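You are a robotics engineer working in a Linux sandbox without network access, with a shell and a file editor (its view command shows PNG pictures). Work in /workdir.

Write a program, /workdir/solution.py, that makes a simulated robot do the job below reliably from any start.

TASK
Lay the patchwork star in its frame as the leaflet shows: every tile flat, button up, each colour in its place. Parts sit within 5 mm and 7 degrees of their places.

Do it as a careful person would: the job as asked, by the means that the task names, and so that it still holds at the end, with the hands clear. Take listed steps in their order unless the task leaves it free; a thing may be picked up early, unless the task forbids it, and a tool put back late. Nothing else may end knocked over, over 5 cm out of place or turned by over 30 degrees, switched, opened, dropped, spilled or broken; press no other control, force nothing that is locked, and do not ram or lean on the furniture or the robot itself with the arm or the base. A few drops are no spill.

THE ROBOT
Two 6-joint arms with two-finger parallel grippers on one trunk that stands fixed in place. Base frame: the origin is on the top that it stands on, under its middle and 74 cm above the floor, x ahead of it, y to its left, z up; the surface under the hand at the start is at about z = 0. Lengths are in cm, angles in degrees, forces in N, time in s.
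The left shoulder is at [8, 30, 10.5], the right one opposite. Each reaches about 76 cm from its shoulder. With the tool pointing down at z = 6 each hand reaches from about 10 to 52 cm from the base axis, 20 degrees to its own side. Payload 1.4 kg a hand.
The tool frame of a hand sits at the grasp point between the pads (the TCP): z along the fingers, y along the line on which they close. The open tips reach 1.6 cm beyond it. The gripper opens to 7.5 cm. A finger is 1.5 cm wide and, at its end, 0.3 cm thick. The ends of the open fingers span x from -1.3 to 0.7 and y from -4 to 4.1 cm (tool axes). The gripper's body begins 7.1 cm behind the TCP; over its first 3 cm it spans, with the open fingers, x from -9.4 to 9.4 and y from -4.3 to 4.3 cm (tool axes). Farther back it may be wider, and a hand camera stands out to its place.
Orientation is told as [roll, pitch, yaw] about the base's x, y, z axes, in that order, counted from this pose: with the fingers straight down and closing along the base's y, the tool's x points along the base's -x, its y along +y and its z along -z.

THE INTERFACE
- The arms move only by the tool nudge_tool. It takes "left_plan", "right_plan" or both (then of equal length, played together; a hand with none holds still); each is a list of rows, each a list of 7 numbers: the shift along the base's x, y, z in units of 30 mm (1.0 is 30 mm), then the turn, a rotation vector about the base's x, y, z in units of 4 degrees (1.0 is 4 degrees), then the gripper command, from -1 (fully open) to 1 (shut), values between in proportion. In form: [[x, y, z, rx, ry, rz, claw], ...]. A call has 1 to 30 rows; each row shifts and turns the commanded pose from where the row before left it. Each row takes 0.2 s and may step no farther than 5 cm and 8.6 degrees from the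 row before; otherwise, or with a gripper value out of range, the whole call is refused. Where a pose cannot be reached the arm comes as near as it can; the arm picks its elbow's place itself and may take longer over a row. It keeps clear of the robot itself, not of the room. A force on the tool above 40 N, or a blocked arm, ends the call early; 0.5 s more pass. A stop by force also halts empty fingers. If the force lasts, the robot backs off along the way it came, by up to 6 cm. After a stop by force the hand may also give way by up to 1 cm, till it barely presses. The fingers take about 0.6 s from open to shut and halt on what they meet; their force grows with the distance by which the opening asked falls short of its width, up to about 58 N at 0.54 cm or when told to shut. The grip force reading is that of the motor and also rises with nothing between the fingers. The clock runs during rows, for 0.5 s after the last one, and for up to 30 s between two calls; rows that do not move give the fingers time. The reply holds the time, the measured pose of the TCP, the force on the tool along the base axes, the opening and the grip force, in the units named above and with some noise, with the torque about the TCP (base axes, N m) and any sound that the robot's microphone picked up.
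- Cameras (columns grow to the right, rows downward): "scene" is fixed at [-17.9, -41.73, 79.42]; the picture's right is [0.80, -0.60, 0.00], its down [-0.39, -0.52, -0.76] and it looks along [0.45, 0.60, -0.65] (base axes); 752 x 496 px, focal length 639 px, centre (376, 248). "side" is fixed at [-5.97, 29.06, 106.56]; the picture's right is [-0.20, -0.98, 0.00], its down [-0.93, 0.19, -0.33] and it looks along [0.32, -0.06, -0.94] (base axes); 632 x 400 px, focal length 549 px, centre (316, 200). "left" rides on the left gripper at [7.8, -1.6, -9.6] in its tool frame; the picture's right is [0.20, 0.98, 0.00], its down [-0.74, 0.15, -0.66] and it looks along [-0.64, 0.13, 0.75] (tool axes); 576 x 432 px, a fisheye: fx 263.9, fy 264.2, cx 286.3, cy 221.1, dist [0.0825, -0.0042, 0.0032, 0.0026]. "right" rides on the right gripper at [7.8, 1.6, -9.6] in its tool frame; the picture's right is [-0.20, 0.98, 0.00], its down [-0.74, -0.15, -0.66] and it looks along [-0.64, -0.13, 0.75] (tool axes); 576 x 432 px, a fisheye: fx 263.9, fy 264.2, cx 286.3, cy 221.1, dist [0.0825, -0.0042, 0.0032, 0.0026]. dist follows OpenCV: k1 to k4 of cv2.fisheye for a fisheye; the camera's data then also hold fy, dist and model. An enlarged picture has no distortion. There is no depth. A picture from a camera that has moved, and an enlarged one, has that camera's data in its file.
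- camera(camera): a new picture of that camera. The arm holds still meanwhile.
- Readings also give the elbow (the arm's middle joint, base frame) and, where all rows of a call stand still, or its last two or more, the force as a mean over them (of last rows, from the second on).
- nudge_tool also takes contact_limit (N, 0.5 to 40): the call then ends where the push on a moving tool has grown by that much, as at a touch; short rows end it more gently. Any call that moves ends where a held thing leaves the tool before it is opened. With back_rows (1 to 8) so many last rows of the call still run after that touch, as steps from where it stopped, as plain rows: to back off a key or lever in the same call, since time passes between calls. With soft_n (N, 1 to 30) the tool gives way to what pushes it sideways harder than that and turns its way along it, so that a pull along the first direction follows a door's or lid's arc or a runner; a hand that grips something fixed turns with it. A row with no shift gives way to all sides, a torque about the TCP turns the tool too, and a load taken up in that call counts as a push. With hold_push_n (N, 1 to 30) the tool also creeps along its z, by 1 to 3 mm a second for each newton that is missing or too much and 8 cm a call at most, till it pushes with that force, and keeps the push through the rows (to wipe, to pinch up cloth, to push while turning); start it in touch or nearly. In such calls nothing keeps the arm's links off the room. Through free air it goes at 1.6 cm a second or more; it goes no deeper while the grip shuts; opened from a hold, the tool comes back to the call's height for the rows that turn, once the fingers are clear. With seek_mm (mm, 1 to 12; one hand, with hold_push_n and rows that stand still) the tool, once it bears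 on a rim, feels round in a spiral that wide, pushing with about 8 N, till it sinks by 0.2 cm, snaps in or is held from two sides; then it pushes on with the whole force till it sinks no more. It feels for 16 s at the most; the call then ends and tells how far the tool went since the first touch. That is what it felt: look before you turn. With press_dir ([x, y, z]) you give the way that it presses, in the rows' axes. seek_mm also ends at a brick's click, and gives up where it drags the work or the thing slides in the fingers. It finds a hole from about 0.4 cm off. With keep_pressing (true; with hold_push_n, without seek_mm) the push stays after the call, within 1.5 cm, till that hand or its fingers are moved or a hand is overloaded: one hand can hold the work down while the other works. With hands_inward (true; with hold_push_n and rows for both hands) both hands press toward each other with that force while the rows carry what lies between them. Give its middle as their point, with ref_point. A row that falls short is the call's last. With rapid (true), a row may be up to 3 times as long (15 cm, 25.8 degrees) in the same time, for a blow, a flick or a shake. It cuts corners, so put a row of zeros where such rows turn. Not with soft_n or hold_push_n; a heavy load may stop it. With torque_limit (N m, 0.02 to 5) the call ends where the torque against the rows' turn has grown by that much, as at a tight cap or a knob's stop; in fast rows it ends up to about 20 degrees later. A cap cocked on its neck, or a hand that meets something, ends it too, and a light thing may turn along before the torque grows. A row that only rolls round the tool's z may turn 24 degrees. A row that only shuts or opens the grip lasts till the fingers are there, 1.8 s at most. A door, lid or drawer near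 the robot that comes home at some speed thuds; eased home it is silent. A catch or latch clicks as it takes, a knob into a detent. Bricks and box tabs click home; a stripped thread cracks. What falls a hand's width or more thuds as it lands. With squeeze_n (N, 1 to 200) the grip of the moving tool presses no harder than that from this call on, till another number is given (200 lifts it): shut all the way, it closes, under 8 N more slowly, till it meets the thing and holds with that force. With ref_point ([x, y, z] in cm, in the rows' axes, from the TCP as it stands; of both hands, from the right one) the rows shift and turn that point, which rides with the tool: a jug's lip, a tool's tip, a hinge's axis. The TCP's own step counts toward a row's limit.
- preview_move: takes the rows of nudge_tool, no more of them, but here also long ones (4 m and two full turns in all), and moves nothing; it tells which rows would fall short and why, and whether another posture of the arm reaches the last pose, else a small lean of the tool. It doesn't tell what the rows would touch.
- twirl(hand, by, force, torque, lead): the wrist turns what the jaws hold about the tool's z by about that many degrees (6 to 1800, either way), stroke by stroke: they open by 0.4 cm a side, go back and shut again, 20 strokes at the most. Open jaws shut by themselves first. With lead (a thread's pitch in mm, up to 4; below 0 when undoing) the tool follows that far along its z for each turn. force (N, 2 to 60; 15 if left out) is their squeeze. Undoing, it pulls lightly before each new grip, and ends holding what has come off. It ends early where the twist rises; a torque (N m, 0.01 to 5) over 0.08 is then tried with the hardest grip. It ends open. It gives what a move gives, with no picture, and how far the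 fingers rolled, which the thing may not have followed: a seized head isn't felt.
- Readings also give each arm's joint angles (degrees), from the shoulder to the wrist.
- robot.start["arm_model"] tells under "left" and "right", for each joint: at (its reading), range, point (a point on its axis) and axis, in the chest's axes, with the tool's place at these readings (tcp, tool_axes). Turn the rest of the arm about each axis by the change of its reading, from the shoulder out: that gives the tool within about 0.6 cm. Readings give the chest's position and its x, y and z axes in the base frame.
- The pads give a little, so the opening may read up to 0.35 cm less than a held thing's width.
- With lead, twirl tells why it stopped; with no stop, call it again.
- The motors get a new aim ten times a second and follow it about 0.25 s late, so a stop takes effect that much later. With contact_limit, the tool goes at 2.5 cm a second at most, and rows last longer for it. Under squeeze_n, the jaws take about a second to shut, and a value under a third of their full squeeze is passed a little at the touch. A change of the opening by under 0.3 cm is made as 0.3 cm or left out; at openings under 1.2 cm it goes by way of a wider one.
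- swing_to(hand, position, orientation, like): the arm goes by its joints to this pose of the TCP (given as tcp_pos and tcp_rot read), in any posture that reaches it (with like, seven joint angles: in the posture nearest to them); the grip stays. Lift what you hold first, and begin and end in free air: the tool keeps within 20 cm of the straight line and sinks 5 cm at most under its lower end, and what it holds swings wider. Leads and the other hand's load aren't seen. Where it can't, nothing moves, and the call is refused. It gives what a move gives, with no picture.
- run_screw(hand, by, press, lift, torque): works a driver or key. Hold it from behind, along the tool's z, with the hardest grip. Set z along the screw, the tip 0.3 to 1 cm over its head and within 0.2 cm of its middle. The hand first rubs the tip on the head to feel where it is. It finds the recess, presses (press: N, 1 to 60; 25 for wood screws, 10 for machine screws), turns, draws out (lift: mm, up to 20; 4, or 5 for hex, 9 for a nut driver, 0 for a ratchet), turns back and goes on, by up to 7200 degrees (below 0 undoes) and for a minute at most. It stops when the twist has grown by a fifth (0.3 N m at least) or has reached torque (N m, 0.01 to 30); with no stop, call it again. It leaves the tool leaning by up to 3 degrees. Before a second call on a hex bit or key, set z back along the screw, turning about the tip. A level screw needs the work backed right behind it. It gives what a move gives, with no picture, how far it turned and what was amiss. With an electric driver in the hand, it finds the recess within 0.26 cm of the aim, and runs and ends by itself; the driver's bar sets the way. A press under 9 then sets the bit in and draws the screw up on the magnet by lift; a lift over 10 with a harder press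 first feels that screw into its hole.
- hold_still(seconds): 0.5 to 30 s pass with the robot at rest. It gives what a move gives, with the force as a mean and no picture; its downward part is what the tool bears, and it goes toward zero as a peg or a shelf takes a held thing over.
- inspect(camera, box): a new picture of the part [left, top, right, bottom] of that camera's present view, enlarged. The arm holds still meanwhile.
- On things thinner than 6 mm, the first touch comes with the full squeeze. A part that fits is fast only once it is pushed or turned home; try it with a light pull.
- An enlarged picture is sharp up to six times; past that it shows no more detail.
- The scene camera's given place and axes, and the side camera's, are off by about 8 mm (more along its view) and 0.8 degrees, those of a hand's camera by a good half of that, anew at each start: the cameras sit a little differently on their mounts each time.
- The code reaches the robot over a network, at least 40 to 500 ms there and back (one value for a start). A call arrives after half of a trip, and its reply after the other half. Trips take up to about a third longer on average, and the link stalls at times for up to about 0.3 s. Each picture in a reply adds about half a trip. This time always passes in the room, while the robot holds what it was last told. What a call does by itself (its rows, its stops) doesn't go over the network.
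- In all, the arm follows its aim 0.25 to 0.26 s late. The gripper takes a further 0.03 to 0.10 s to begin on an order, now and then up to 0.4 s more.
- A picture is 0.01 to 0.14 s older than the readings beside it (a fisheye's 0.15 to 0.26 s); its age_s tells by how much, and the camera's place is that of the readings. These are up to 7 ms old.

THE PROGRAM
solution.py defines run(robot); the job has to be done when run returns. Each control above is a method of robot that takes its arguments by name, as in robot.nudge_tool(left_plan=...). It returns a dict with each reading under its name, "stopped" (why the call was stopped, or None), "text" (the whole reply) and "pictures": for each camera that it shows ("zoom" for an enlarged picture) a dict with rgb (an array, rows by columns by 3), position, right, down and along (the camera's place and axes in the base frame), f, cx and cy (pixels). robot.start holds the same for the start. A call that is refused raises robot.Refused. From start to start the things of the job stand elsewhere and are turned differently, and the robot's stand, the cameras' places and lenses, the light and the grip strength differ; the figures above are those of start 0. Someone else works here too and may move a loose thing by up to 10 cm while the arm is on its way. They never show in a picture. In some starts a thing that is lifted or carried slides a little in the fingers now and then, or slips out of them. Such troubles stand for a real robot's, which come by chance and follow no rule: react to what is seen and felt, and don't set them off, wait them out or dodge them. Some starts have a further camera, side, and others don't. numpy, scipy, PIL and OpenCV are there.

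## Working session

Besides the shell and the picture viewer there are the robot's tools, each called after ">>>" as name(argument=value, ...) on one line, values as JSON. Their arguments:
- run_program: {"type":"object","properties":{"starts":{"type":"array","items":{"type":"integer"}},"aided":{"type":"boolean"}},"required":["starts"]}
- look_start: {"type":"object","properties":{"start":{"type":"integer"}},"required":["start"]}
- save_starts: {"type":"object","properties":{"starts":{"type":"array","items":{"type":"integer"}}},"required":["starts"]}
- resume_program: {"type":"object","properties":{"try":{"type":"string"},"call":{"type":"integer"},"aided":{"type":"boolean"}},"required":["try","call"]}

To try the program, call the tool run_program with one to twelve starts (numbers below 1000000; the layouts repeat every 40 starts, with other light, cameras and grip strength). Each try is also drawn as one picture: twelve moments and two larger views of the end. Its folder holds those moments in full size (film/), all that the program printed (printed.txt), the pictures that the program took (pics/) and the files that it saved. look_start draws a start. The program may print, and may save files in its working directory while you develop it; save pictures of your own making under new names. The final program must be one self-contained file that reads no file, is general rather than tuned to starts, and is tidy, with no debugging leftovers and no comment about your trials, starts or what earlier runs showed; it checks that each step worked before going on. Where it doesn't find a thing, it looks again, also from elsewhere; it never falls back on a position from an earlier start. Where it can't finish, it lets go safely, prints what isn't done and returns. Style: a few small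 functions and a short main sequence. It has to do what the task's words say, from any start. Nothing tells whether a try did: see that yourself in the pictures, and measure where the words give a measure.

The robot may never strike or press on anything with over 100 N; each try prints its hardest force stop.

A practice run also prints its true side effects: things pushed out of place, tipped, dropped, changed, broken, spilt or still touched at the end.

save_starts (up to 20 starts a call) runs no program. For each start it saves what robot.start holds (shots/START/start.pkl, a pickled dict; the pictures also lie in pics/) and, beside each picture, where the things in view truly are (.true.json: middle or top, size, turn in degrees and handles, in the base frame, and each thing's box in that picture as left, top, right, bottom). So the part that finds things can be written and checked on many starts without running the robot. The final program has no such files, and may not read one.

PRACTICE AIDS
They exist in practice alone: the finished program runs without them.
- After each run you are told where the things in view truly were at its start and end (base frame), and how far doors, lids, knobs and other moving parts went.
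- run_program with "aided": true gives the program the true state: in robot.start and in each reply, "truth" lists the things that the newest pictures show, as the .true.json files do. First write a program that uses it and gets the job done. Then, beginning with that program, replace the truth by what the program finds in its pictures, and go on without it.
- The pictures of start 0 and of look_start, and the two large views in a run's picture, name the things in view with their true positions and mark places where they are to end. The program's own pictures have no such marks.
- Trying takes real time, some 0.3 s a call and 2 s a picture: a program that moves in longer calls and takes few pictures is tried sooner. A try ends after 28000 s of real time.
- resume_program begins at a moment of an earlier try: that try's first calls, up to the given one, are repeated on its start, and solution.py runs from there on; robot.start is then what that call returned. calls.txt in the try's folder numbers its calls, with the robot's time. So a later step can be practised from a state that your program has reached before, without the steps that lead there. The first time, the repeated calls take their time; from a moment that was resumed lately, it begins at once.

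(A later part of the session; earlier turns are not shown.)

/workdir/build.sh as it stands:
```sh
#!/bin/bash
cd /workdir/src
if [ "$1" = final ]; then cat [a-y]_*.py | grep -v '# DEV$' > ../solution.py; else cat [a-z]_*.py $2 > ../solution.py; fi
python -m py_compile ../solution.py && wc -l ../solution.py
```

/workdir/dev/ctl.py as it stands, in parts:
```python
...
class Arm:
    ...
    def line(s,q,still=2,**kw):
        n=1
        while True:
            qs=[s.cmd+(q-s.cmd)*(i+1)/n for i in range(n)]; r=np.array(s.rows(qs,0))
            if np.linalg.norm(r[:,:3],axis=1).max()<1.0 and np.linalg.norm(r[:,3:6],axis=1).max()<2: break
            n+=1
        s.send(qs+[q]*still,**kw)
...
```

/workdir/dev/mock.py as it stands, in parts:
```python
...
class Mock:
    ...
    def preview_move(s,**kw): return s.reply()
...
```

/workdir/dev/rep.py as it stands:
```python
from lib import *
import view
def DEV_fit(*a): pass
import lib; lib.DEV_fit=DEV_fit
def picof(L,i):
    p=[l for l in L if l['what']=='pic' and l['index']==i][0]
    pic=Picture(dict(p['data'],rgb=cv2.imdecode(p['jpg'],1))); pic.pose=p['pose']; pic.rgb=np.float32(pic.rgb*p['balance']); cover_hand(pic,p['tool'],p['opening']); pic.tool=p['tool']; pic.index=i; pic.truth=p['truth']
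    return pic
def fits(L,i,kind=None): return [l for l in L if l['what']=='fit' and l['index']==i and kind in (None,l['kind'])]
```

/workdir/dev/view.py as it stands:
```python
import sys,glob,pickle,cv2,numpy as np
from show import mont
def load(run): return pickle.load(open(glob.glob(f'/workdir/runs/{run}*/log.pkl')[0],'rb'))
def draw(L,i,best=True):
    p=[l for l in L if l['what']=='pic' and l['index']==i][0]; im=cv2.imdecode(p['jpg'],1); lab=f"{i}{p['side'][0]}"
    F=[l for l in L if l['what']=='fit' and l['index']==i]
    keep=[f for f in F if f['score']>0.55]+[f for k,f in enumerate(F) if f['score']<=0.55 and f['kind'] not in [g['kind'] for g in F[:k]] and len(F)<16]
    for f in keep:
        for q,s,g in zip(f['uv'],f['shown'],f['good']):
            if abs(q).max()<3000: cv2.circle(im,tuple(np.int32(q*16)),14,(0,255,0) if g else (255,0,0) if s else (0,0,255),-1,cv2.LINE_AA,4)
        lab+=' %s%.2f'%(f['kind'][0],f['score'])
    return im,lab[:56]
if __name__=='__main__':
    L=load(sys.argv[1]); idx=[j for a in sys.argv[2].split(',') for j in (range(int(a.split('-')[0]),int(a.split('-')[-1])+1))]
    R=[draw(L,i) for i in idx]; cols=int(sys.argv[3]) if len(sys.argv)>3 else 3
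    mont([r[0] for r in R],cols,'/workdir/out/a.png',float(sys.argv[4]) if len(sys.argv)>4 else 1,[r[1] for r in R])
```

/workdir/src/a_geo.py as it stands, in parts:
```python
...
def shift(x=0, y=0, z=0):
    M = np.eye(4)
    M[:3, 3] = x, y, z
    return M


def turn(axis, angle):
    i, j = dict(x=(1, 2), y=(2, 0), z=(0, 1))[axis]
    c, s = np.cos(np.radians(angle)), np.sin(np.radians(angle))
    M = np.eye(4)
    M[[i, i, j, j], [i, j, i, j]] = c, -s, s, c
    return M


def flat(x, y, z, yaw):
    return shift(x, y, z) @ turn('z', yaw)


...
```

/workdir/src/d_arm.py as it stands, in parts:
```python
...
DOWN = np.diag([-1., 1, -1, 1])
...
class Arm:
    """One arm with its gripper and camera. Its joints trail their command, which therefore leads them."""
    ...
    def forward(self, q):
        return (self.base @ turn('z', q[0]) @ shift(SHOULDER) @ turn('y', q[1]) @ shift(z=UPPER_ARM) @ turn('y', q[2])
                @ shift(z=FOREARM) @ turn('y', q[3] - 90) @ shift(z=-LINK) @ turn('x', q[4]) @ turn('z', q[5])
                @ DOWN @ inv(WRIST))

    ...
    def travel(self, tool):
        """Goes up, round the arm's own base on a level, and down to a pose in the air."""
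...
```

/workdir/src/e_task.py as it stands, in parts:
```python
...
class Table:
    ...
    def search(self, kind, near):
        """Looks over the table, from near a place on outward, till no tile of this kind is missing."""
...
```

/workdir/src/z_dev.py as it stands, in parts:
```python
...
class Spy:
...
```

```bash
cd /workdir/dev; cat > e1.py <<'EOF'
import pickle, numpy as np, cv2, sys
ims=[]
for st in (0,6,8,1):
    D=pickle.load(open(f'../runs/010_start{st}/exp.pkl','rb'))['fric']
    for side in ('left','right'):
        row=[]
        for j in range(5):
            im=np.full((170,300,3),255,np.uint8)
            for y in range(-3,4): cv2.line(im,(0,85-y*28),(300,85-y*28),(210,210,210) if y else (0,0,0))
            for r,c in ((20,(255,0,0)),(32,(0,160,0)),(43,(0,0,255))):
                S=[d for d in D if d['side']==side and d['r']==r]
                e=np.array([d['cmd'][j]-d['q'][j] for d in S])
                pts=np.int32(np.c_[5+np.arange(len(e))*7,85-e*28])
                cv2.polylines(im,[pts],False,c,1)
            cv2.putText(im,f'{st} {side} q{j}',(4,12),0,.4,(0,0,0),1); row.append(im)
        ims.append(np.hstack(row))
cv2.imwrite('../out/a.png',np.vstack(ims))
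EOF
python e1.py
```

```text
(no output)
```

View /workdir/out/a.png

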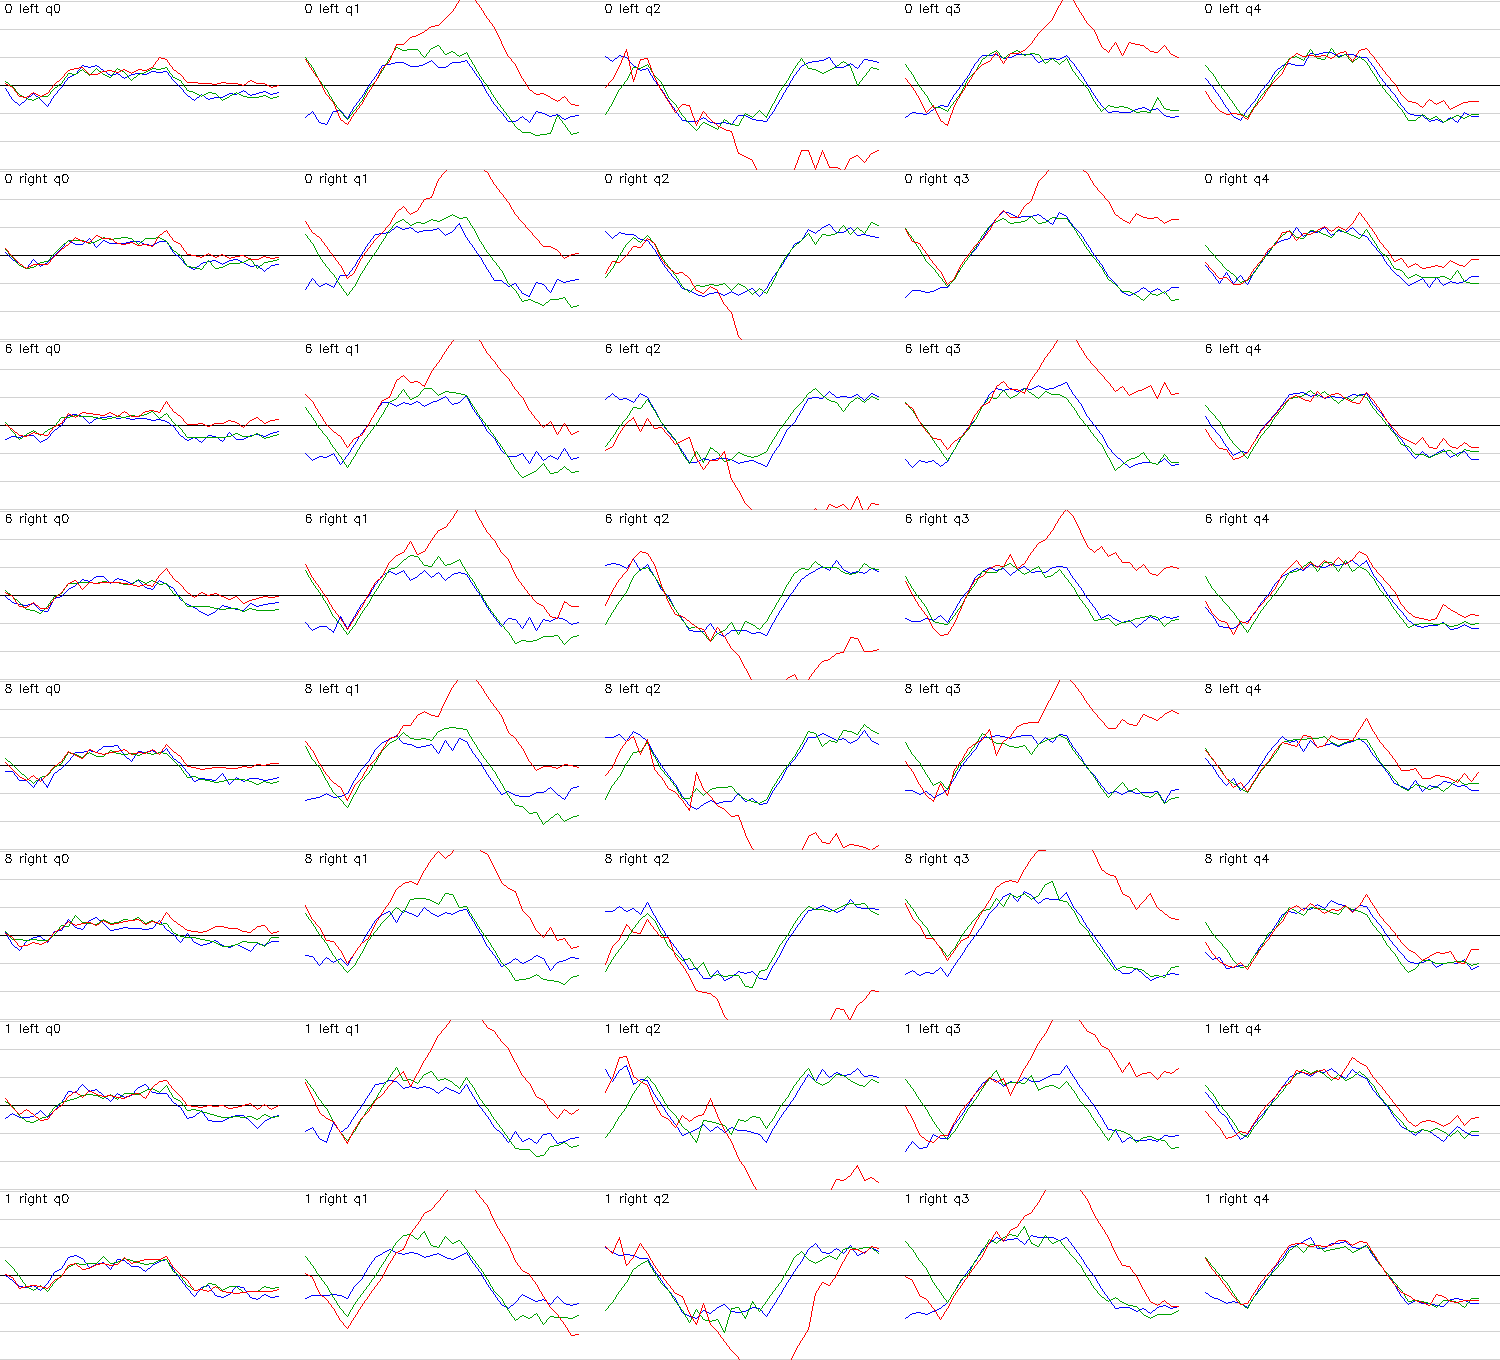

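```bash
cd /workdir/dev; python - <<'EOF'
import pickle, numpy as np
np.set_printoptions(suppress=True, linewidth=220, precision=2)
D=pickle.load(open(f'../runs/010_start0/exp.pkl','rb'))['fric']
for r in (43,32):
  S=[d for d in D if d['side']=='left' and d['r']==r]
  for d in S: print(d['cmd'], d['cmd']-d['q'], np.array(d['post']))
EOF
```

```text
[ 0.04 42.32 28.68  9.96 -0.32 -0.4 ] [ 0.06  0.9  -0.09  0.24 -0.23  0.08] [ 0.  41.4  0.  42.7 85.9 89.9 -0.5]
[-0.36 41.92 29.08  9.56 -0.72 -0.8 ] [-0.1   0.53  0.21 -0.09 -0.64 -0.36] [ 0.3 41.4  0.  42.6 85.9 89.9 -0.5]
[-0.76 41.52 29.48  9.16 -1.12 -1.2 ] [-0.39  0.16  0.66 -0.47 -0.92 -0.67] [ 0.4 41.4  0.  42.6 85.9 89.8 -0.6]
[-1.16 41.12 29.88  8.76 -1.52 -1.6 ] [-0.43 -0.33  1.27 -0.99 -1.06 -0.73] [ 0.7 41.4  0.  42.5 85.9 89.6 -0.8]
[-1.56 40.72 30.28  8.36 -1.92 -2.  ] [-0.26 -0.63  0.11 -0.75 -1.01 -0.71] [ 1.3 41.4  0.  43.8 85.4 89.1 -1.3]
[-1.96 40.32 30.68  7.96 -2.32 -2.4 ] [-0.4  -1.23  0.9  -1.25 -1.05 -0.77] [ 1.6 41.4  0.  43.8 85.3 88.8 -1.6]
[-2.36 39.92 31.08  7.56 -2.72 -2.8 ] [-0.32 -1.42  0.96 -1.43 -1.23 -1.06] [ 2.  41.4  0.  43.8 85.3 88.5 -1.7]
[-1.96 40.32 30.68  7.96 -2.32 -2.4 ] [ 0.02 -1.01  0.26 -0.74 -0.81 -0.6 ] [ 2.  41.4  0.  44.1 85.  88.5 -1.8]
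[-1.56 40.72 30.28  8.36 -1.92 -2.  ] [ 0.23 -0.69 -0.2  -0.3  -0.52 -0.21] [ 1.8 41.4  0.  44.3 84.9 88.6 -1.7]
[-1.16 41.12 29.88  8.76 -1.52 -1.6 ] [ 0.51 -0.28 -0.58  0.08 -0.13  0.12] [ 1.7 41.3  0.  44.3 84.9 88.7 -1.7]
[-0.76 41.52 29.48  9.16 -1.12 -1.2 ] [ 0.6   0.12 -0.98  0.48  0.15  0.43] [ 1.4 41.3  0.  44.3 84.9 88.7 -1.7]
[-0.36 41.92 29.08  9.56 -0.72 -0.8 ] [ 0.64  0.58 -0.69  0.74  0.41  0.49] [ 1.  41.3  0.  43.5 85.1 88.8 -1.4]
[ 0.04 42.32 28.68  9.96 -0.32 -0.4 ] [ 0.39  0.84 -0.74  0.82  0.9   0.84] [ 0.4 41.4  0.  43.4 85.3 88.8 -1.2]
[ 0.44 42.72 28.28 10.36  0.08  0.  ] [ 0.36  1.44 -1.46  1.16  1.11  0.77] [-0.1 41.4  0.  43.4 85.5 88.9 -0.8]
[ 0.84 43.12 27.88 10.76  0.48  0.4 ] [ 0.5   1.45 -0.96  0.76  1.02  0.64] [-0.4 41.6  0.  42.6 86.3 89.4 -0.2]
[ 1.24 43.52 27.48 11.16  0.88  0.8 ] [ 0.51  1.68 -1.24  1.11  1.07  0.74] [-0.7 41.8  0.  42.6 86.3 89.8  0. ]
[ 1.64 43.92 27.08 11.56  1.28  1.2 ] [ 0.43  1.78 -1.46  1.13  1.01  0.72] [-1.2 42.   0.  42.5 86.5 90.2  0.5]
[ 2.04 44.32 26.68 11.96  1.68  1.6 ] [ 0.54  1.9  -1.6   1.24  1.06  0.81] [-1.5 42.5  0.  41.9 87.  90.6  0.8]
[ 2.44 44.72 26.28 12.36  2.08  2.  ] [ 0.4   2.08 -1.65  1.49  0.96  0.56] [-2.1 42.5  0.  41.8 87.  91.1  1.4]
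[ 2.84 45.12 25.88 12.76  2.48  2.4 ] [ 0.55  2.11 -2.44  1.84  1.12  0.51] [-2.3 43.   0.  42.  87.2 91.3  1.8]
[ 3.24 45.52 25.48 13.16  2.88  2.8 ] [ 0.54  2.37 -2.55  2.07  1.2   0.73] [-2.7 43.1  0.  41.9 87.3 91.7  2.1]
[ 3.64 45.92 25.08 13.56  3.28  3.2 ] [ 0.61  2.62 -2.71  2.35  0.85  0.75] [-3.1 43.1  0.  41.9 87.3 92.4  2.4]
[ 4.04 46.32 24.68 13.96  3.68  3.6 ] [ 1.    3.09 -3.29  2.85  1.25  1.17] [-3.1 43.1  0.  41.9 87.2 92.4  2.4]
[ 4.44 46.72 24.28 14.36  4.08  4.  ] [ 0.93  3.56 -3.91  3.39  1.32  1.34] [-3.5 43.2  0.  41.9 87.2 92.7  2.6]
[ 4.04 46.32 24.68 13.96  3.68  3.6 ] [ 0.54  3.25 -3.72  3.1   1.02  0.93] [-3.5 43.2  0.  42.  87.2 92.7  2.7]
[ 3.64 45.92 25.08 13.56  3.28  3.2 ] [ 0.39  2.77 -3.61  2.58  0.65  0.57] [-3.2 43.2  0.  42.4 87.3 92.6  2.6]
[ 3.24 45.52 25.48 13.16  2.88  2.8 ] [ 0.1   2.38 -3.25  2.21  0.35  0.16] [-3.1 43.2  0.  42.4 87.2 92.6  2.6]
[ 2.84 45.12 25.88 12.76  2.48  2.4 ] [ 0.08  2.06 -3.04  1.93  0.06 -0.12] [-2.7 43.2  0.  42.4 87.3 92.5  2.6]
[ 2.44 44.72 26.28 12.36  2.08  2.  ] [ 0.06  1.53 -2.36  1.38 -0.35 -0.59] [-2.4 43.2  0.  42.4 87.3 92.4  2.6]
[ 2.04 44.32 26.68 11.96  1.68  1.6 ] [ 0.05  1.03 -2.33  1.16 -0.6  -0.69] [-2.  43.2  0.  42.9 86.9 92.3  2.3]
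[ 1.64 43.92 27.08 11.56  1.28  1.2 ] [ 0.03  0.75 -3.05  1.5  -0.62 -0.47] [-1.6 43.2  0.  43.8 86.3 91.9  1.7]
[ 1.24 43.52 27.48 11.16  0.88  0.8 ] [ 0.11  0.22 -2.35  1.04 -0.79 -0.65] [-1.2 43.2  0.  43.8 86.2 91.6  1.4]
[ 0.84 43.12 27.88 10.76  0.48  0.4 ] [ 0.05 -0.16 -2.93  1.53 -0.51 -0.4 ] [-0.8 43.1  0.  44.9 85.2 91.   0.8]
[ 0.44 42.72 28.28 10.36  0.08  0.  ] [ 0.04 -0.34 -2.95  1.43 -0.69 -0.59] [-0.4 43.1  0.  44.9 85.2 90.8  0.6]
[ 0.04 42.32 28.68  9.96 -0.32 -0.4 ] [-0.01 -0.29 -3.08  1.42 -0.55 -0.64] [-0.1 42.6  0.  45.5 84.8 90.3  0.2]
[-0.36 41.92 29.08  9.56 -0.72 -0.8 ] [ 0.15 -0.44 -2.61  1.2  -0.88 -0.51] [ 0.5 42.3  0.  45.6 84.5 90.1 -0.4]
[-0.76 41.52 29.48  9.16 -1.12 -1.2 ] [ 0.04 -0.58 -2.53  1.16 -0.72 -0.5 ] [ 0.8 42.1  0.  45.7 84.3 89.7 -0.6]
[-1.16 41.12 29.88  8.76 -1.52 -1.6 ] [ 0.04 -0.42 -2.77  1.42 -0.63 -0.31] [ 1.2 41.5  0.  46.4 83.6 89.1 -1.2]
[-1.56 40.72 30.28  8.36 -1.92 -2.  ] [-0.1  -0.71 -2.46  1.09 -0.59 -0.47] [ 1.4 41.5  0.  46.4 83.6 88.6 -1.5]
[-1.56 40.72 30.28  8.36 -1.92 -2.  ] [-0.03 -0.73 -2.34  0.98 -0.58 -0.44] [ 1.5 41.4  0.  46.4 83.6 88.6 -1.5]
[-0.03 16.34 68.03  0.88  0.42  0.4 ] [ 0.13  0.97 -1.05  0.73  0.7   0.14] [ 0.2 15.4  0.  82.8 76.4 89.7  0.2]
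[-0.43 15.94 68.43  0.48  0.02  0.  ] [-0.06  0.64 -0.68  0.39  0.41 -0.17] [ 0.4 15.4  0.  82.8 76.4 89.7  0.2]
[-0.83 15.54 68.83  0.08 -0.38 -0.4 ] [-0.32  0.16 -0.16 -0.05  0.   -0.61] [ 0.5 15.4  0.  82.8 76.3 89.6  0.2]
[-1.23 15.14 69.23 -0.32 -0.78 -0.8 ] [-0.48 -0.15  0.16 -0.36 -0.29 -0.95] [ 0.8 15.3  0.  82.8 76.3 89.5  0.1]
[-1.63 14.74 69.63 -0.72 -1.18 -1.2 ] [-0.54 -0.58  0.63 -0.8  -0.65 -0.89] [ 1.1 15.3  0.  82.8 76.3 89.5 -0.3]
[-2.03 14.34 70.03 -1.12 -1.58 -1.6 ] [-0.41 -0.94  0.59 -0.8  -1.01 -0.93] [ 1.6 15.3  0.  83.1 76.  89.4 -0.6]
[-2.43 13.94 70.43 -1.52 -1.98 -2.  ] [-0.42 -1.24  0.72 -0.95 -1.18 -1.02] [ 2.  15.3  0.  83.4 75.7 89.2 -1. ]
[-2.03 14.34 70.03 -1.12 -1.58 -1.6 ] [-0.12 -0.92  0.36 -0.6  -0.77 -0.52] [ 1.9 15.3  0.  83.4 75.7 89.2 -1.1]
[-1.63 14.74 69.63 -0.72 -1.18 -1.2 ] [ 0.04 -0.59  0.08 -0.26 -0.37 -0.07] [ 1.7 15.3  0.  83.4 75.7 89.2 -1.1]
[-1.23 15.14 69.23 -0.32 -0.78 -0.8 ] [ 0.43 -0.13 -0.46  0.23 -0.07  0.24] [ 1.6 15.3  0.  83.4 75.8 89.3 -1.1]
[-0.83 15.54 68.83  0.08 -0.38 -0.4 ] [ 0.39  0.14 -0.68  0.48  0.32  0.57] [ 1.2 15.3  0.  83.4 75.8 89.3 -1. ]
[-0.43 15.94 68.43  0.48  0.02 -0.  ] [ 0.55  0.53 -1.09  0.9   0.57  0.51] [ 1.  15.3  0.  83.4 75.8 89.5 -0.5]
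[-0.03 16.34 68.03  0.88  0.42  0.4 ] [ 0.35  0.93 -1.36  1.08  0.95  0.72] [ 0.4 15.4  0.  83.2 76.1 89.5 -0.4]
[ 0.37 16.74 67.63  1.28  0.82  0.8 ] [ 0.58  1.34 -1.62  1.23  1.01  0.69] [ 0.2 15.4  0.  83.1 76.2 89.8  0.1]
[ 0.77 17.14 67.23  1.68  1.22  1.2 ] [ 0.38  1.22 -1.33  0.96  0.88  0.7 ] [-0.4 16.   0.  82.1 77.1 90.3  0.5]
[ 1.17 17.54 66.83  2.08  1.62  1.6 ] [ 0.28  1.26 -1.45  1.14  1.26  0.79] [-0.9 16.3  0.  82.  77.2 90.4  0.8]
[ 1.57 17.94 66.43  2.48  2.02  2.  ] [ 0.58  1.29 -1.59  1.24  0.93  0.69] [-1.  16.6  0.  81.8 77.5 91.   1.3]
[ 1.97 18.34 66.03  2.88  2.42  2.4 ] [ 0.45  0.98 -1.22  1.05  0.92  0.72] [-1.5 17.3  0.  81.1 78.1 91.5  1.7]
[ 2.37 18.74 65.63  3.28  2.82  2.8 ] [ 0.16  1.29 -1.42  1.13  1.31  0.91] [-2.2 17.4  0.  80.8 78.4 91.6  1.9]
[ 2.77 19.14 65.23  3.68  3.22  3.2 ] [ 0.39  1.4  -1.43  1.1   0.99  0.78] [-2.3 17.7  0.  80.4 78.8 92.3  2.4]
[ 3.17 19.54 64.83  4.08  3.62  3.6 ] [ 0.43  1.08 -1.02  0.76  1.11  0.84] [-2.7 18.4  0.  79.7 79.5 92.5  2.8]
[ 3.57 19.94 64.43  4.48  4.02  4.  ] [ 0.58  1.2  -1.18  0.95  0.8   0.79] [-3.  18.7  0.  79.5 79.7 93.2  3.2]
[ 3.97 20.34 64.03  4.88  4.42  4.4 ] [ 0.56  1.03 -0.92  0.72  1.02  0.81] [-3.4 19.3  0.  78.7 80.4 93.4  3.6]
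[ 4.37 20.74 63.63  5.28  4.82  4.8 ] [ 0.61  1.17 -1.15  0.94  0.82  0.55] [-3.7 19.6  0.  78.5 80.6 94.   4.3]
[ 3.97 20.34 64.03  4.88  4.42  4.4 ] [ 0.28  0.72 -0.66  0.5   0.41  0.09] [-3.7 19.6  0.  78.5 80.6 94.   4.3]
[ 3.57 19.94 64.43  4.48  4.02  4.  ] [ 0.17  0.31 -0.21  0.15  0.01 -0.31] [-3.4 19.6  0.  78.5 80.5 94.   4.2]
[ 3.17 19.54 64.83  4.08  3.62  3.6 ] [-0.19 -0.05  0.15 -0.14 -0.3  -0.64] [-3.4 19.5  0.  78.5 80.5 93.9  4.2]
[ 2.77 19.14 65.23  3.68  3.22  3.2 ] [-0.26 -0.45  0.6  -0.58 -0.6  -0.97] [-3.  19.5  0.  78.5 80.4 93.8  4.2]
[ 2.37 18.74 65.63  3.28  2.82  2.8 ] [-0.41 -0.82  0.96 -0.93 -0.89 -0.93] [-2.8 19.5  0.  78.5 80.4 93.7  3.7]
[ 1.97 18.34 66.03  2.88  2.42  2.4 ] [-0.27 -1.12  0.58 -0.73 -1.27 -1.07] [-2.2 19.5  0.  79.2 79.9 93.7  3.5]
[ 1.57 17.94 66.43  2.48  2.02  2.  ] [-0.29 -1.48  0.56 -0.79 -1.25 -0.94] [-1.9 19.4  0.  79.6 79.6 93.3  2.9]
[ 1.17 17.54 66.83  2.08  1.62  1.6 ] [-0.56 -1.71  0.41 -0.76 -1.04 -0.77] [-1.7 19.2  0.  80.2 79.1 92.7  2.4]
[ 0.77 17.14 67.23  1.68  1.22  1.2 ] [-0.4  -1.7   0.51 -0.84 -1.25 -0.93] [-1.2 18.8  0.  80.6 78.8 92.5  2.2]
[ 0.37 16.74 67.63  1.28  0.82  0.8 ] [-0.26 -1.81  0.68 -0.97 -1.14 -0.77] [-0.6 18.5  0.  80.8 78.5 91.9  1.6]
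[-0.03 16.34 68.03  0.88  0.42  0.4 ] [-0.42 -1.78  0.84 -0.94 -1.33 -0.61] [-0.4 18.1  0.  81.  78.1 91.8  1.1]
[-0.43 15.94 68.43  0.48  0.02  0.  ] [-0.45 -1.74  0.68 -1.   -1.21 -0.68] [ 0.  17.7  0.  81.5 77.8 91.3  0.7]
[-0.83 15.54 68.83  0.08 -0.38 -0.4 ] [-0.46 -1.08 -0.02 -0.45 -1.1  -0.67] [ 0.4 16.6  0.  82.5 76.9 90.7  0.3]
[-1.23 15.14 69.23 -0.32 -0.78 -0.8 ] [-0.38 -1.42  0.32 -0.85 -1.18 -0.85] [ 0.9 16.6  0.  82.6 76.9 90.4  0. ]
[-1.63 14.74 69.63 -0.72 -1.18 -1.2 ] [-0.48 -1.76  0.64 -0.92 -1.04 -0.75] [ 1.1 16.5  0.  82.8 76.4 89.8 -0.5]
[-1.63 14.74 69.63 -0.72 -1.18 -1.2 ] [-0.4  -1.7   0.55 -0.9  -1.04 -0.73] [ 1.2 16.4  0.  82.9 76.4 89.8 -0.5]
```

```bash
cd /workdir; sed -n 30,42p runs/010_start0/calls.txt | cut -c1-200; ls runs/010_start0; grep -h EXTRA runs/009_start*/log.txt | cut -c1-300; cd dev; python - <<'EOF'
from rep import *
for run in ('009_start6','009_start0'):
  L=view.load(run)
  for l in L:
    if l['what']=='move' and l['text']: print(run,l['call'],l['side'],l['cmd'],l['cmd']-l['q'], [t for t in l['text'].split('\n') if 'short' in t or 'slid' in t][:2])
EOF
```

```text
30 45.5 s nudge_tool
31 46.7 s nudge_tool
32 48.0 s nudge_tool
33 49.3 s nudge_tool
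34 50.6 s nudge_tool
35 51.9 s nudge_tool
36 53.2 s nudge_tool
37 54.5 s nudge_tool
38 55.8 s nudge_tool
39 57.1 s nudge_tool
40 58.4 s nudge_tool
41 59.7 s nudge_tool
42 61.0 s nudge_tool
calls.txt
exp.pkl
film
film.png
pics
printed.txt
solution.py
[219 p62 t362] EXTRA None ["left hand out of reach, approached as far as the arm can:row 5 (row 5: the arm would meet the robot's body; short by 0.4 cm and 0.0 degrees)"]
[221 p63 t364] EXTRA None ["left hand out of reach, approached as far as the arm can:row 2 (row 2: the arm would meet the robot's body; short by 0.4 cm and 0.0 degrees)"]
009_start0 219 left [ 81.08 -24.35 122.63  -7.34   0.7   54.2 ] [-0.12  0.1   2.35 -2.2   0.09 -0.2 ] ["left hand out of reach, approached as far as the arm can: row 5 (row 5: the arm would meet the robot's body; short by 0.4 cm and 0.0 degrees)"]
009_start0 221 left [ 79.7  -28.08 129.32 -14.48   3.42  55.82] [-1.24 -3.09  8.38 -8.59  2.65  1.26] ["left hand out of reach, approached as far as the arm can: row 2 (row 2: the arm would meet the robot's body; short by 0.4 cm and 0.0 degrees)"]
```

```bash
cd /workdir/dev; ls ../shots | tr '\n' ' '; ls ../shots/0 ../shots/0/pics; python - <<'EOF'
import json,glob,numpy as np,os
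rows=[]
for st in range(40):
    seen={}
    for f in glob.glob(f'../shots/{st}/pics/*.true.json')+glob.glob(f'../shots/{st}/*.true.json'):
        T=json.load(open(f)); T=T if isinstance(T,list) else T.get('things',T)
        for t in T:
            p=t.get('middle') or t.get('top')
            if p and 'tile' in t['name']: seen[(t['name'],round(p[0]),round(p[1]))]=p
    for (n,_,_),p in seen.items():
        s=1 if p[1]>0 else -1
        d=np.array(p[:2])-[6,30*s]; r=np.hypot(*d)
        if r<16.5 or np.hypot(p[0],p[1])<16: rows.append((round(r,1),round(np.degrees(np.arctan2(d[1]*s,d[0]))),s,st,n.split()[0],p))
for r in sorted(rows): print(*r)
EOF
```

```text
0 1 10 11 12 13 14 15 16 17 18 19 2 20 21 22 23 24 25 26 27 28 29 3 30 31 32 33 34 35 36 37 38 39 4 5 6 7 8 9 ../shots/0:
pics
start.pkl

../shots/0/pics:
000_left.json
000_left.png
000_left.true.json
000_right.json
000_right.png
000_right.true.json
000_scene.json
000_scene.png
000_scene.true.json
000_side.json
000_side.png
000_side.true.json
```

View /workdir/runs/009_start6/film.png

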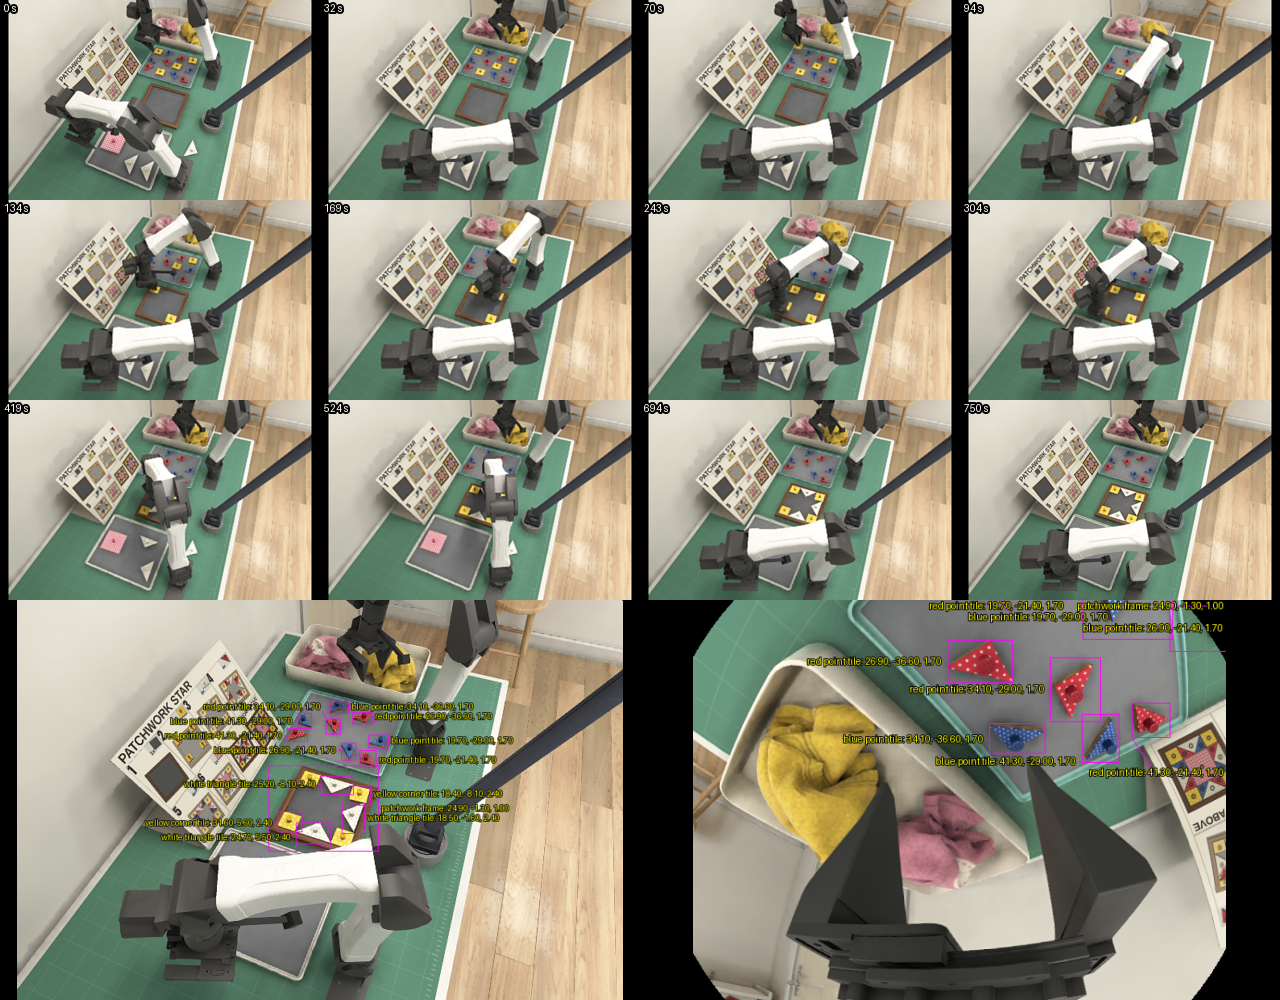

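```bash
cd /workdir/dev; head -c 600 ../shots/0/pics/000_scene.true.json; echo; sed -n 1,30p t8.py | cut -c1-200
```

```text
{"time_s": 0.0, "things": [{"name": "patchwork frame", "centre": [28.8, 23.3, 1.0], "size": [21.2, 21.2, 2.0], "yaw": -177.0, "tilt": 0, "foot_top_z": [0.0, 2.0], "box": [285, 223, 459, 351]}, {"name": "pink centre tile", "centre": [43.0, 50.0, 1.7], "size": [8.9, 8.9, 2.4], "yaw": -87.0, "tilt": 0, "foot_top_z": [0.5, 2.9], "box": [320, 162, 380, 200]}, {"name": "red point tile", "centre": [24.7, 3.6, 1.7], "size": [4.4, 4.4, 2.4], "yaw": -177.0, "tilt": 0, "foot_top_z": [0.5, 2.9], "box": [407, 346, 448, 367]}, {"name": "red point tile", "centre": [31.9, -11.6, 1.7], "size": [4.4, 4.4, 2.4],
from rep import *
import sys
R=[]
for s in range(int(sys.argv[1]),40,2):
    d=pickle.load(open(f'/workdir/shots/{s}/start.pkl','rb')); T=truth(s)
    for side in ('left','right'):
        data=d['pictures'][side]; pic=prep(data,d,side,mountof(data,d,side)); grey=np.median(pic.rgb[375:400,240:330],axis=(0,1)); pic.rgb=np.float32(pic.rgb*grey.mean()/grey)
        below=flat(*(pic.pose[:2,3]+10*pic.pose[:2,2]),.4,0)
        def crop(p):
            u,v=np.int32(pic.project(np.array(p,float))); im=cv2.copyMakeBorder(overlay(pic) if 0 else np.uint8(np.clip(pic.rgb,0,255)),200,200,200,200,0); return im[max(v+150,0):v+250,max(u+150,0):u+
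        for k in NOMINAL:
            C=[]
            for g in candidates(pic,k,below,24):
                f=fit(pic,k,g,LYING,.6)
                if f.pose[0,3]<51.5: C.append(dict(s=s,side=side,kind=k,pose=f.pose,sh=f.shares[0],col=has_colour(pic,k,f.pose),im=crop(f.pose[:3,3]),bias=DEBUG['bias'],
                    d=min([norm(moved(f.pose,[*(SHAPE[k].max(0)+SHAPE[k].min(0))/2,0])[:2]-t['centre'][:2]) for t in T if t['name'].startswith(k)]+[99])))
            R+=C
            for t in T:
                if t['name'].startswith(k): R.append(dict(truth=1,s=s,kind=k,view=in_view(pic,np.array([t['centre']])*[1,1,.3])[0],C=[c for c in C if norm(c['pose'][:2,3]-t['centre'][:2])<3.2],im=crop
pickle.dump(R,open(f'../out/t8_{sys.argv[1]}.pkl','wb'))
```

```bash
cd /workdir/dev; python - <<'EOF'
import json,glob,numpy as np,os
rows=[]
for st in range(40):
    seen={}
    for f in glob.glob(f'../shots/{st}/pics/*.true.json'):
        for t in json.load(open(f))['things']:
            p=t.get('centre')
            if p and 'tile' in t['name']: seen[(t['name'],round(p[0]),round(p[1]))]=p
    for (n,_,_),p in seen.items():
        s=1 if p[1]>0 else -1
        d=np.array(p[:2])-[6,30*s]; r=np.hypot(*d)
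        if r<15.5 or np.hypot(p[0],p[1])<16: rows.append((round(r,1),round(np.degrees(np.arctan2(d[1]*s,d[0]))),s,st,n.split()[0],p))
for r in sorted(rows): print(*r)
EOF
```

```text
8.9 1 -1 22 yellow [14.9, -30.2, 1.2]
10.9 24 1 15 white [15.9, 34.5, 1.2]
11.1 -2 1 11 white [17.1, 29.6, 1.2]
11.1 49 1 23 white [13.2, 38.4, 1.2]
11.9 -42 1 19 white [14.9, 22.1, 1.2]
12.3 19 1 35 white [17.6, 34.1, 1.7]
12.5 -49 1 15 white [14.2, 20.6, 1.2]
12.5 45 1 12 white [14.9, 38.8, 1.2]
12.6 -59 1 28 white [12.4, 19.2, 1.2]
12.7 53 1 14 white [13.7, 40.1, 1.2]
12.8 63 1 0 white [11.9, 41.4, 1.2]
13.0 -64 -1 11 yellow [11.7, -18.3, 1.2]
13.5 60 1 18 white [12.7, 41.7, 1.2]
13.6 -6 1 13 white [19.5, 28.5, 1.7]
13.7 -4 -1 6 blue [19.7, -29.0, 1.7]
13.7 -4 -1 9 blue [19.7, -29.0, 1.7]
13.7 -4 -1 35 blue [19.7, -29.0, 1.7]
14.0 -97 1 6 white [4.3, 16.1, 1.2]
14.0 4 1 6 white [20.0, 31.0, 1.7]
14.0 4 1 9 white [20.0, 31.0, 1.7]
14.1 -68 -1 20 yellow [11.2, -16.9, 1.2]
14.1 -14 -1 13 yellow [19.7, -26.6, 1.7]
14.2 -15 -1 30 red [19.7, -26.4, 1.7]
14.3 16 -1 30 blue [19.7, -34.0, 1.7]
14.3 80 1 27 white [8.5, 44.1, 1.2]
14.4 -67 1 1 white [11.6, 16.7, 1.2]
14.6 -16 1 30 white [20.0, 26.0, 1.7]
15.2 26 -1 6 yellow [19.7, -36.6, 1.7]
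15.2 26 -1 9 yellow [19.7, -36.6, 1.7]
15.2 26 -1 35 yellow [19.7, -36.6, 1.7]
15.2 70 1 24 white [11.3, 44.2, 1.2]
15.5 -71 -1 31 yellow [11.1, -15.4, 1.2]
16.7 -98 1 35 white [3.7, 13.5, 1.2]
16.9 -90 1 9 white [5.9, 13.1, 1.2]
17.3 -85 -1 23 yellow [7.4, -12.8, 1.2]
17.9 -79 -1 15 yellow [9.4, -12.4, 1.2]
18.8 -99 1 4 yellow [3.1, 11.4, 1.2]
20.2 -100 1 7 yellow [2.4, 10.1, 1.2]
20.2 -88 1 30 white [6.8, 9.8, 1.2]
20.5 -85 1 29 white [7.9, 9.6, 1.2]
22.9 -80 1 19 white [9.9, 7.4, 1.2]
23.5 -85 1 21 yellow [8.1, 6.6, 1.2]
24.9 -76 -1 18 yellow [12.0, -5.8, 1.2]
25.3 -71 -1 14 yellow [14.3, -6.1, 1.2]
25.7 -71 -1 12 yellow [14.2, -5.6, 1.2]
27.1 -82 -1 26 yellow [10.0, -3.2, 1.2]
27.4 -71 1 32 yellow [14.7, 4.0, 1.2]
27.6 -73 1 36 yellow [14.0, 3.6, 1.2]
28.8 -79 -1 39 yellow [11.4, -1.7, 1.2]
29.7 -75 -1 3 yellow [13.8, -1.3, 1.2]
29.7 -74 -1 37 yellow [14.3, -1.5, 1.2]
29.8 -81 -1 34 white [10.9, -0.6, 1.2]
```

```bash
cd /workdir; cat > dev/exp2.py <<'EOF'

def run(robot):
    import re
    spy = Spy(robot); arms = [Arm(spy, 'left'), Arm(spy, 'right')]
    y = [t for t in robot.start['truth'] if 'frame' in t['name']][0]['centre'][1]
    heading, k = {23: (60, 0), -1: (-100, 0), 13: (0, 0), 4: (0, 1)}[round(y + 0.01)]
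    arm = arms[k]
    arm.travel(arm.base @ turn('z', heading) @ flat(22, 0, 3.5, 0) @ DOWN)
    out = []; t0 = time.time()
    radii = np.arange(20, 6.4, -0.5)
    for z, roll, lean in product((2.7, 7.3), range(-100, 101, 20), (-40, -30, -20, -10, 0, 10)):
        poses = [arm.base @ turn('z', heading) @ shift(r, 0, z - 10.5) @ turn('z', roll) @ turn('y', -lean) @ DOWN for r in radii]
        poses = [arm.forward(arm.command)] + poses
        rows = [list(map(float, arm.row(a, b))) for a, b in zip(poses, poses[1:])]
        text = robot.preview_move(**{arm.side + '_plan': rows})['text']
        m = re.search(r'row (\d+)', text)
        n = int(m[1]) if m and 'short' in text else len(radii) + 1
        out.append(dict(side=arm.side, heading=heading, z=z, roll=roll, lean=lean, r=20 - 0.5 * (n - 2), text=text))
        if time.time() - t0 > 900: break
    pickle.dump(out, open('exp.pkl', 'wb')); print(len(out), time.time() - t0)
EOF
./build.sh dev ../dev/exp2.py
```

```text
1002 ../solution.py
```

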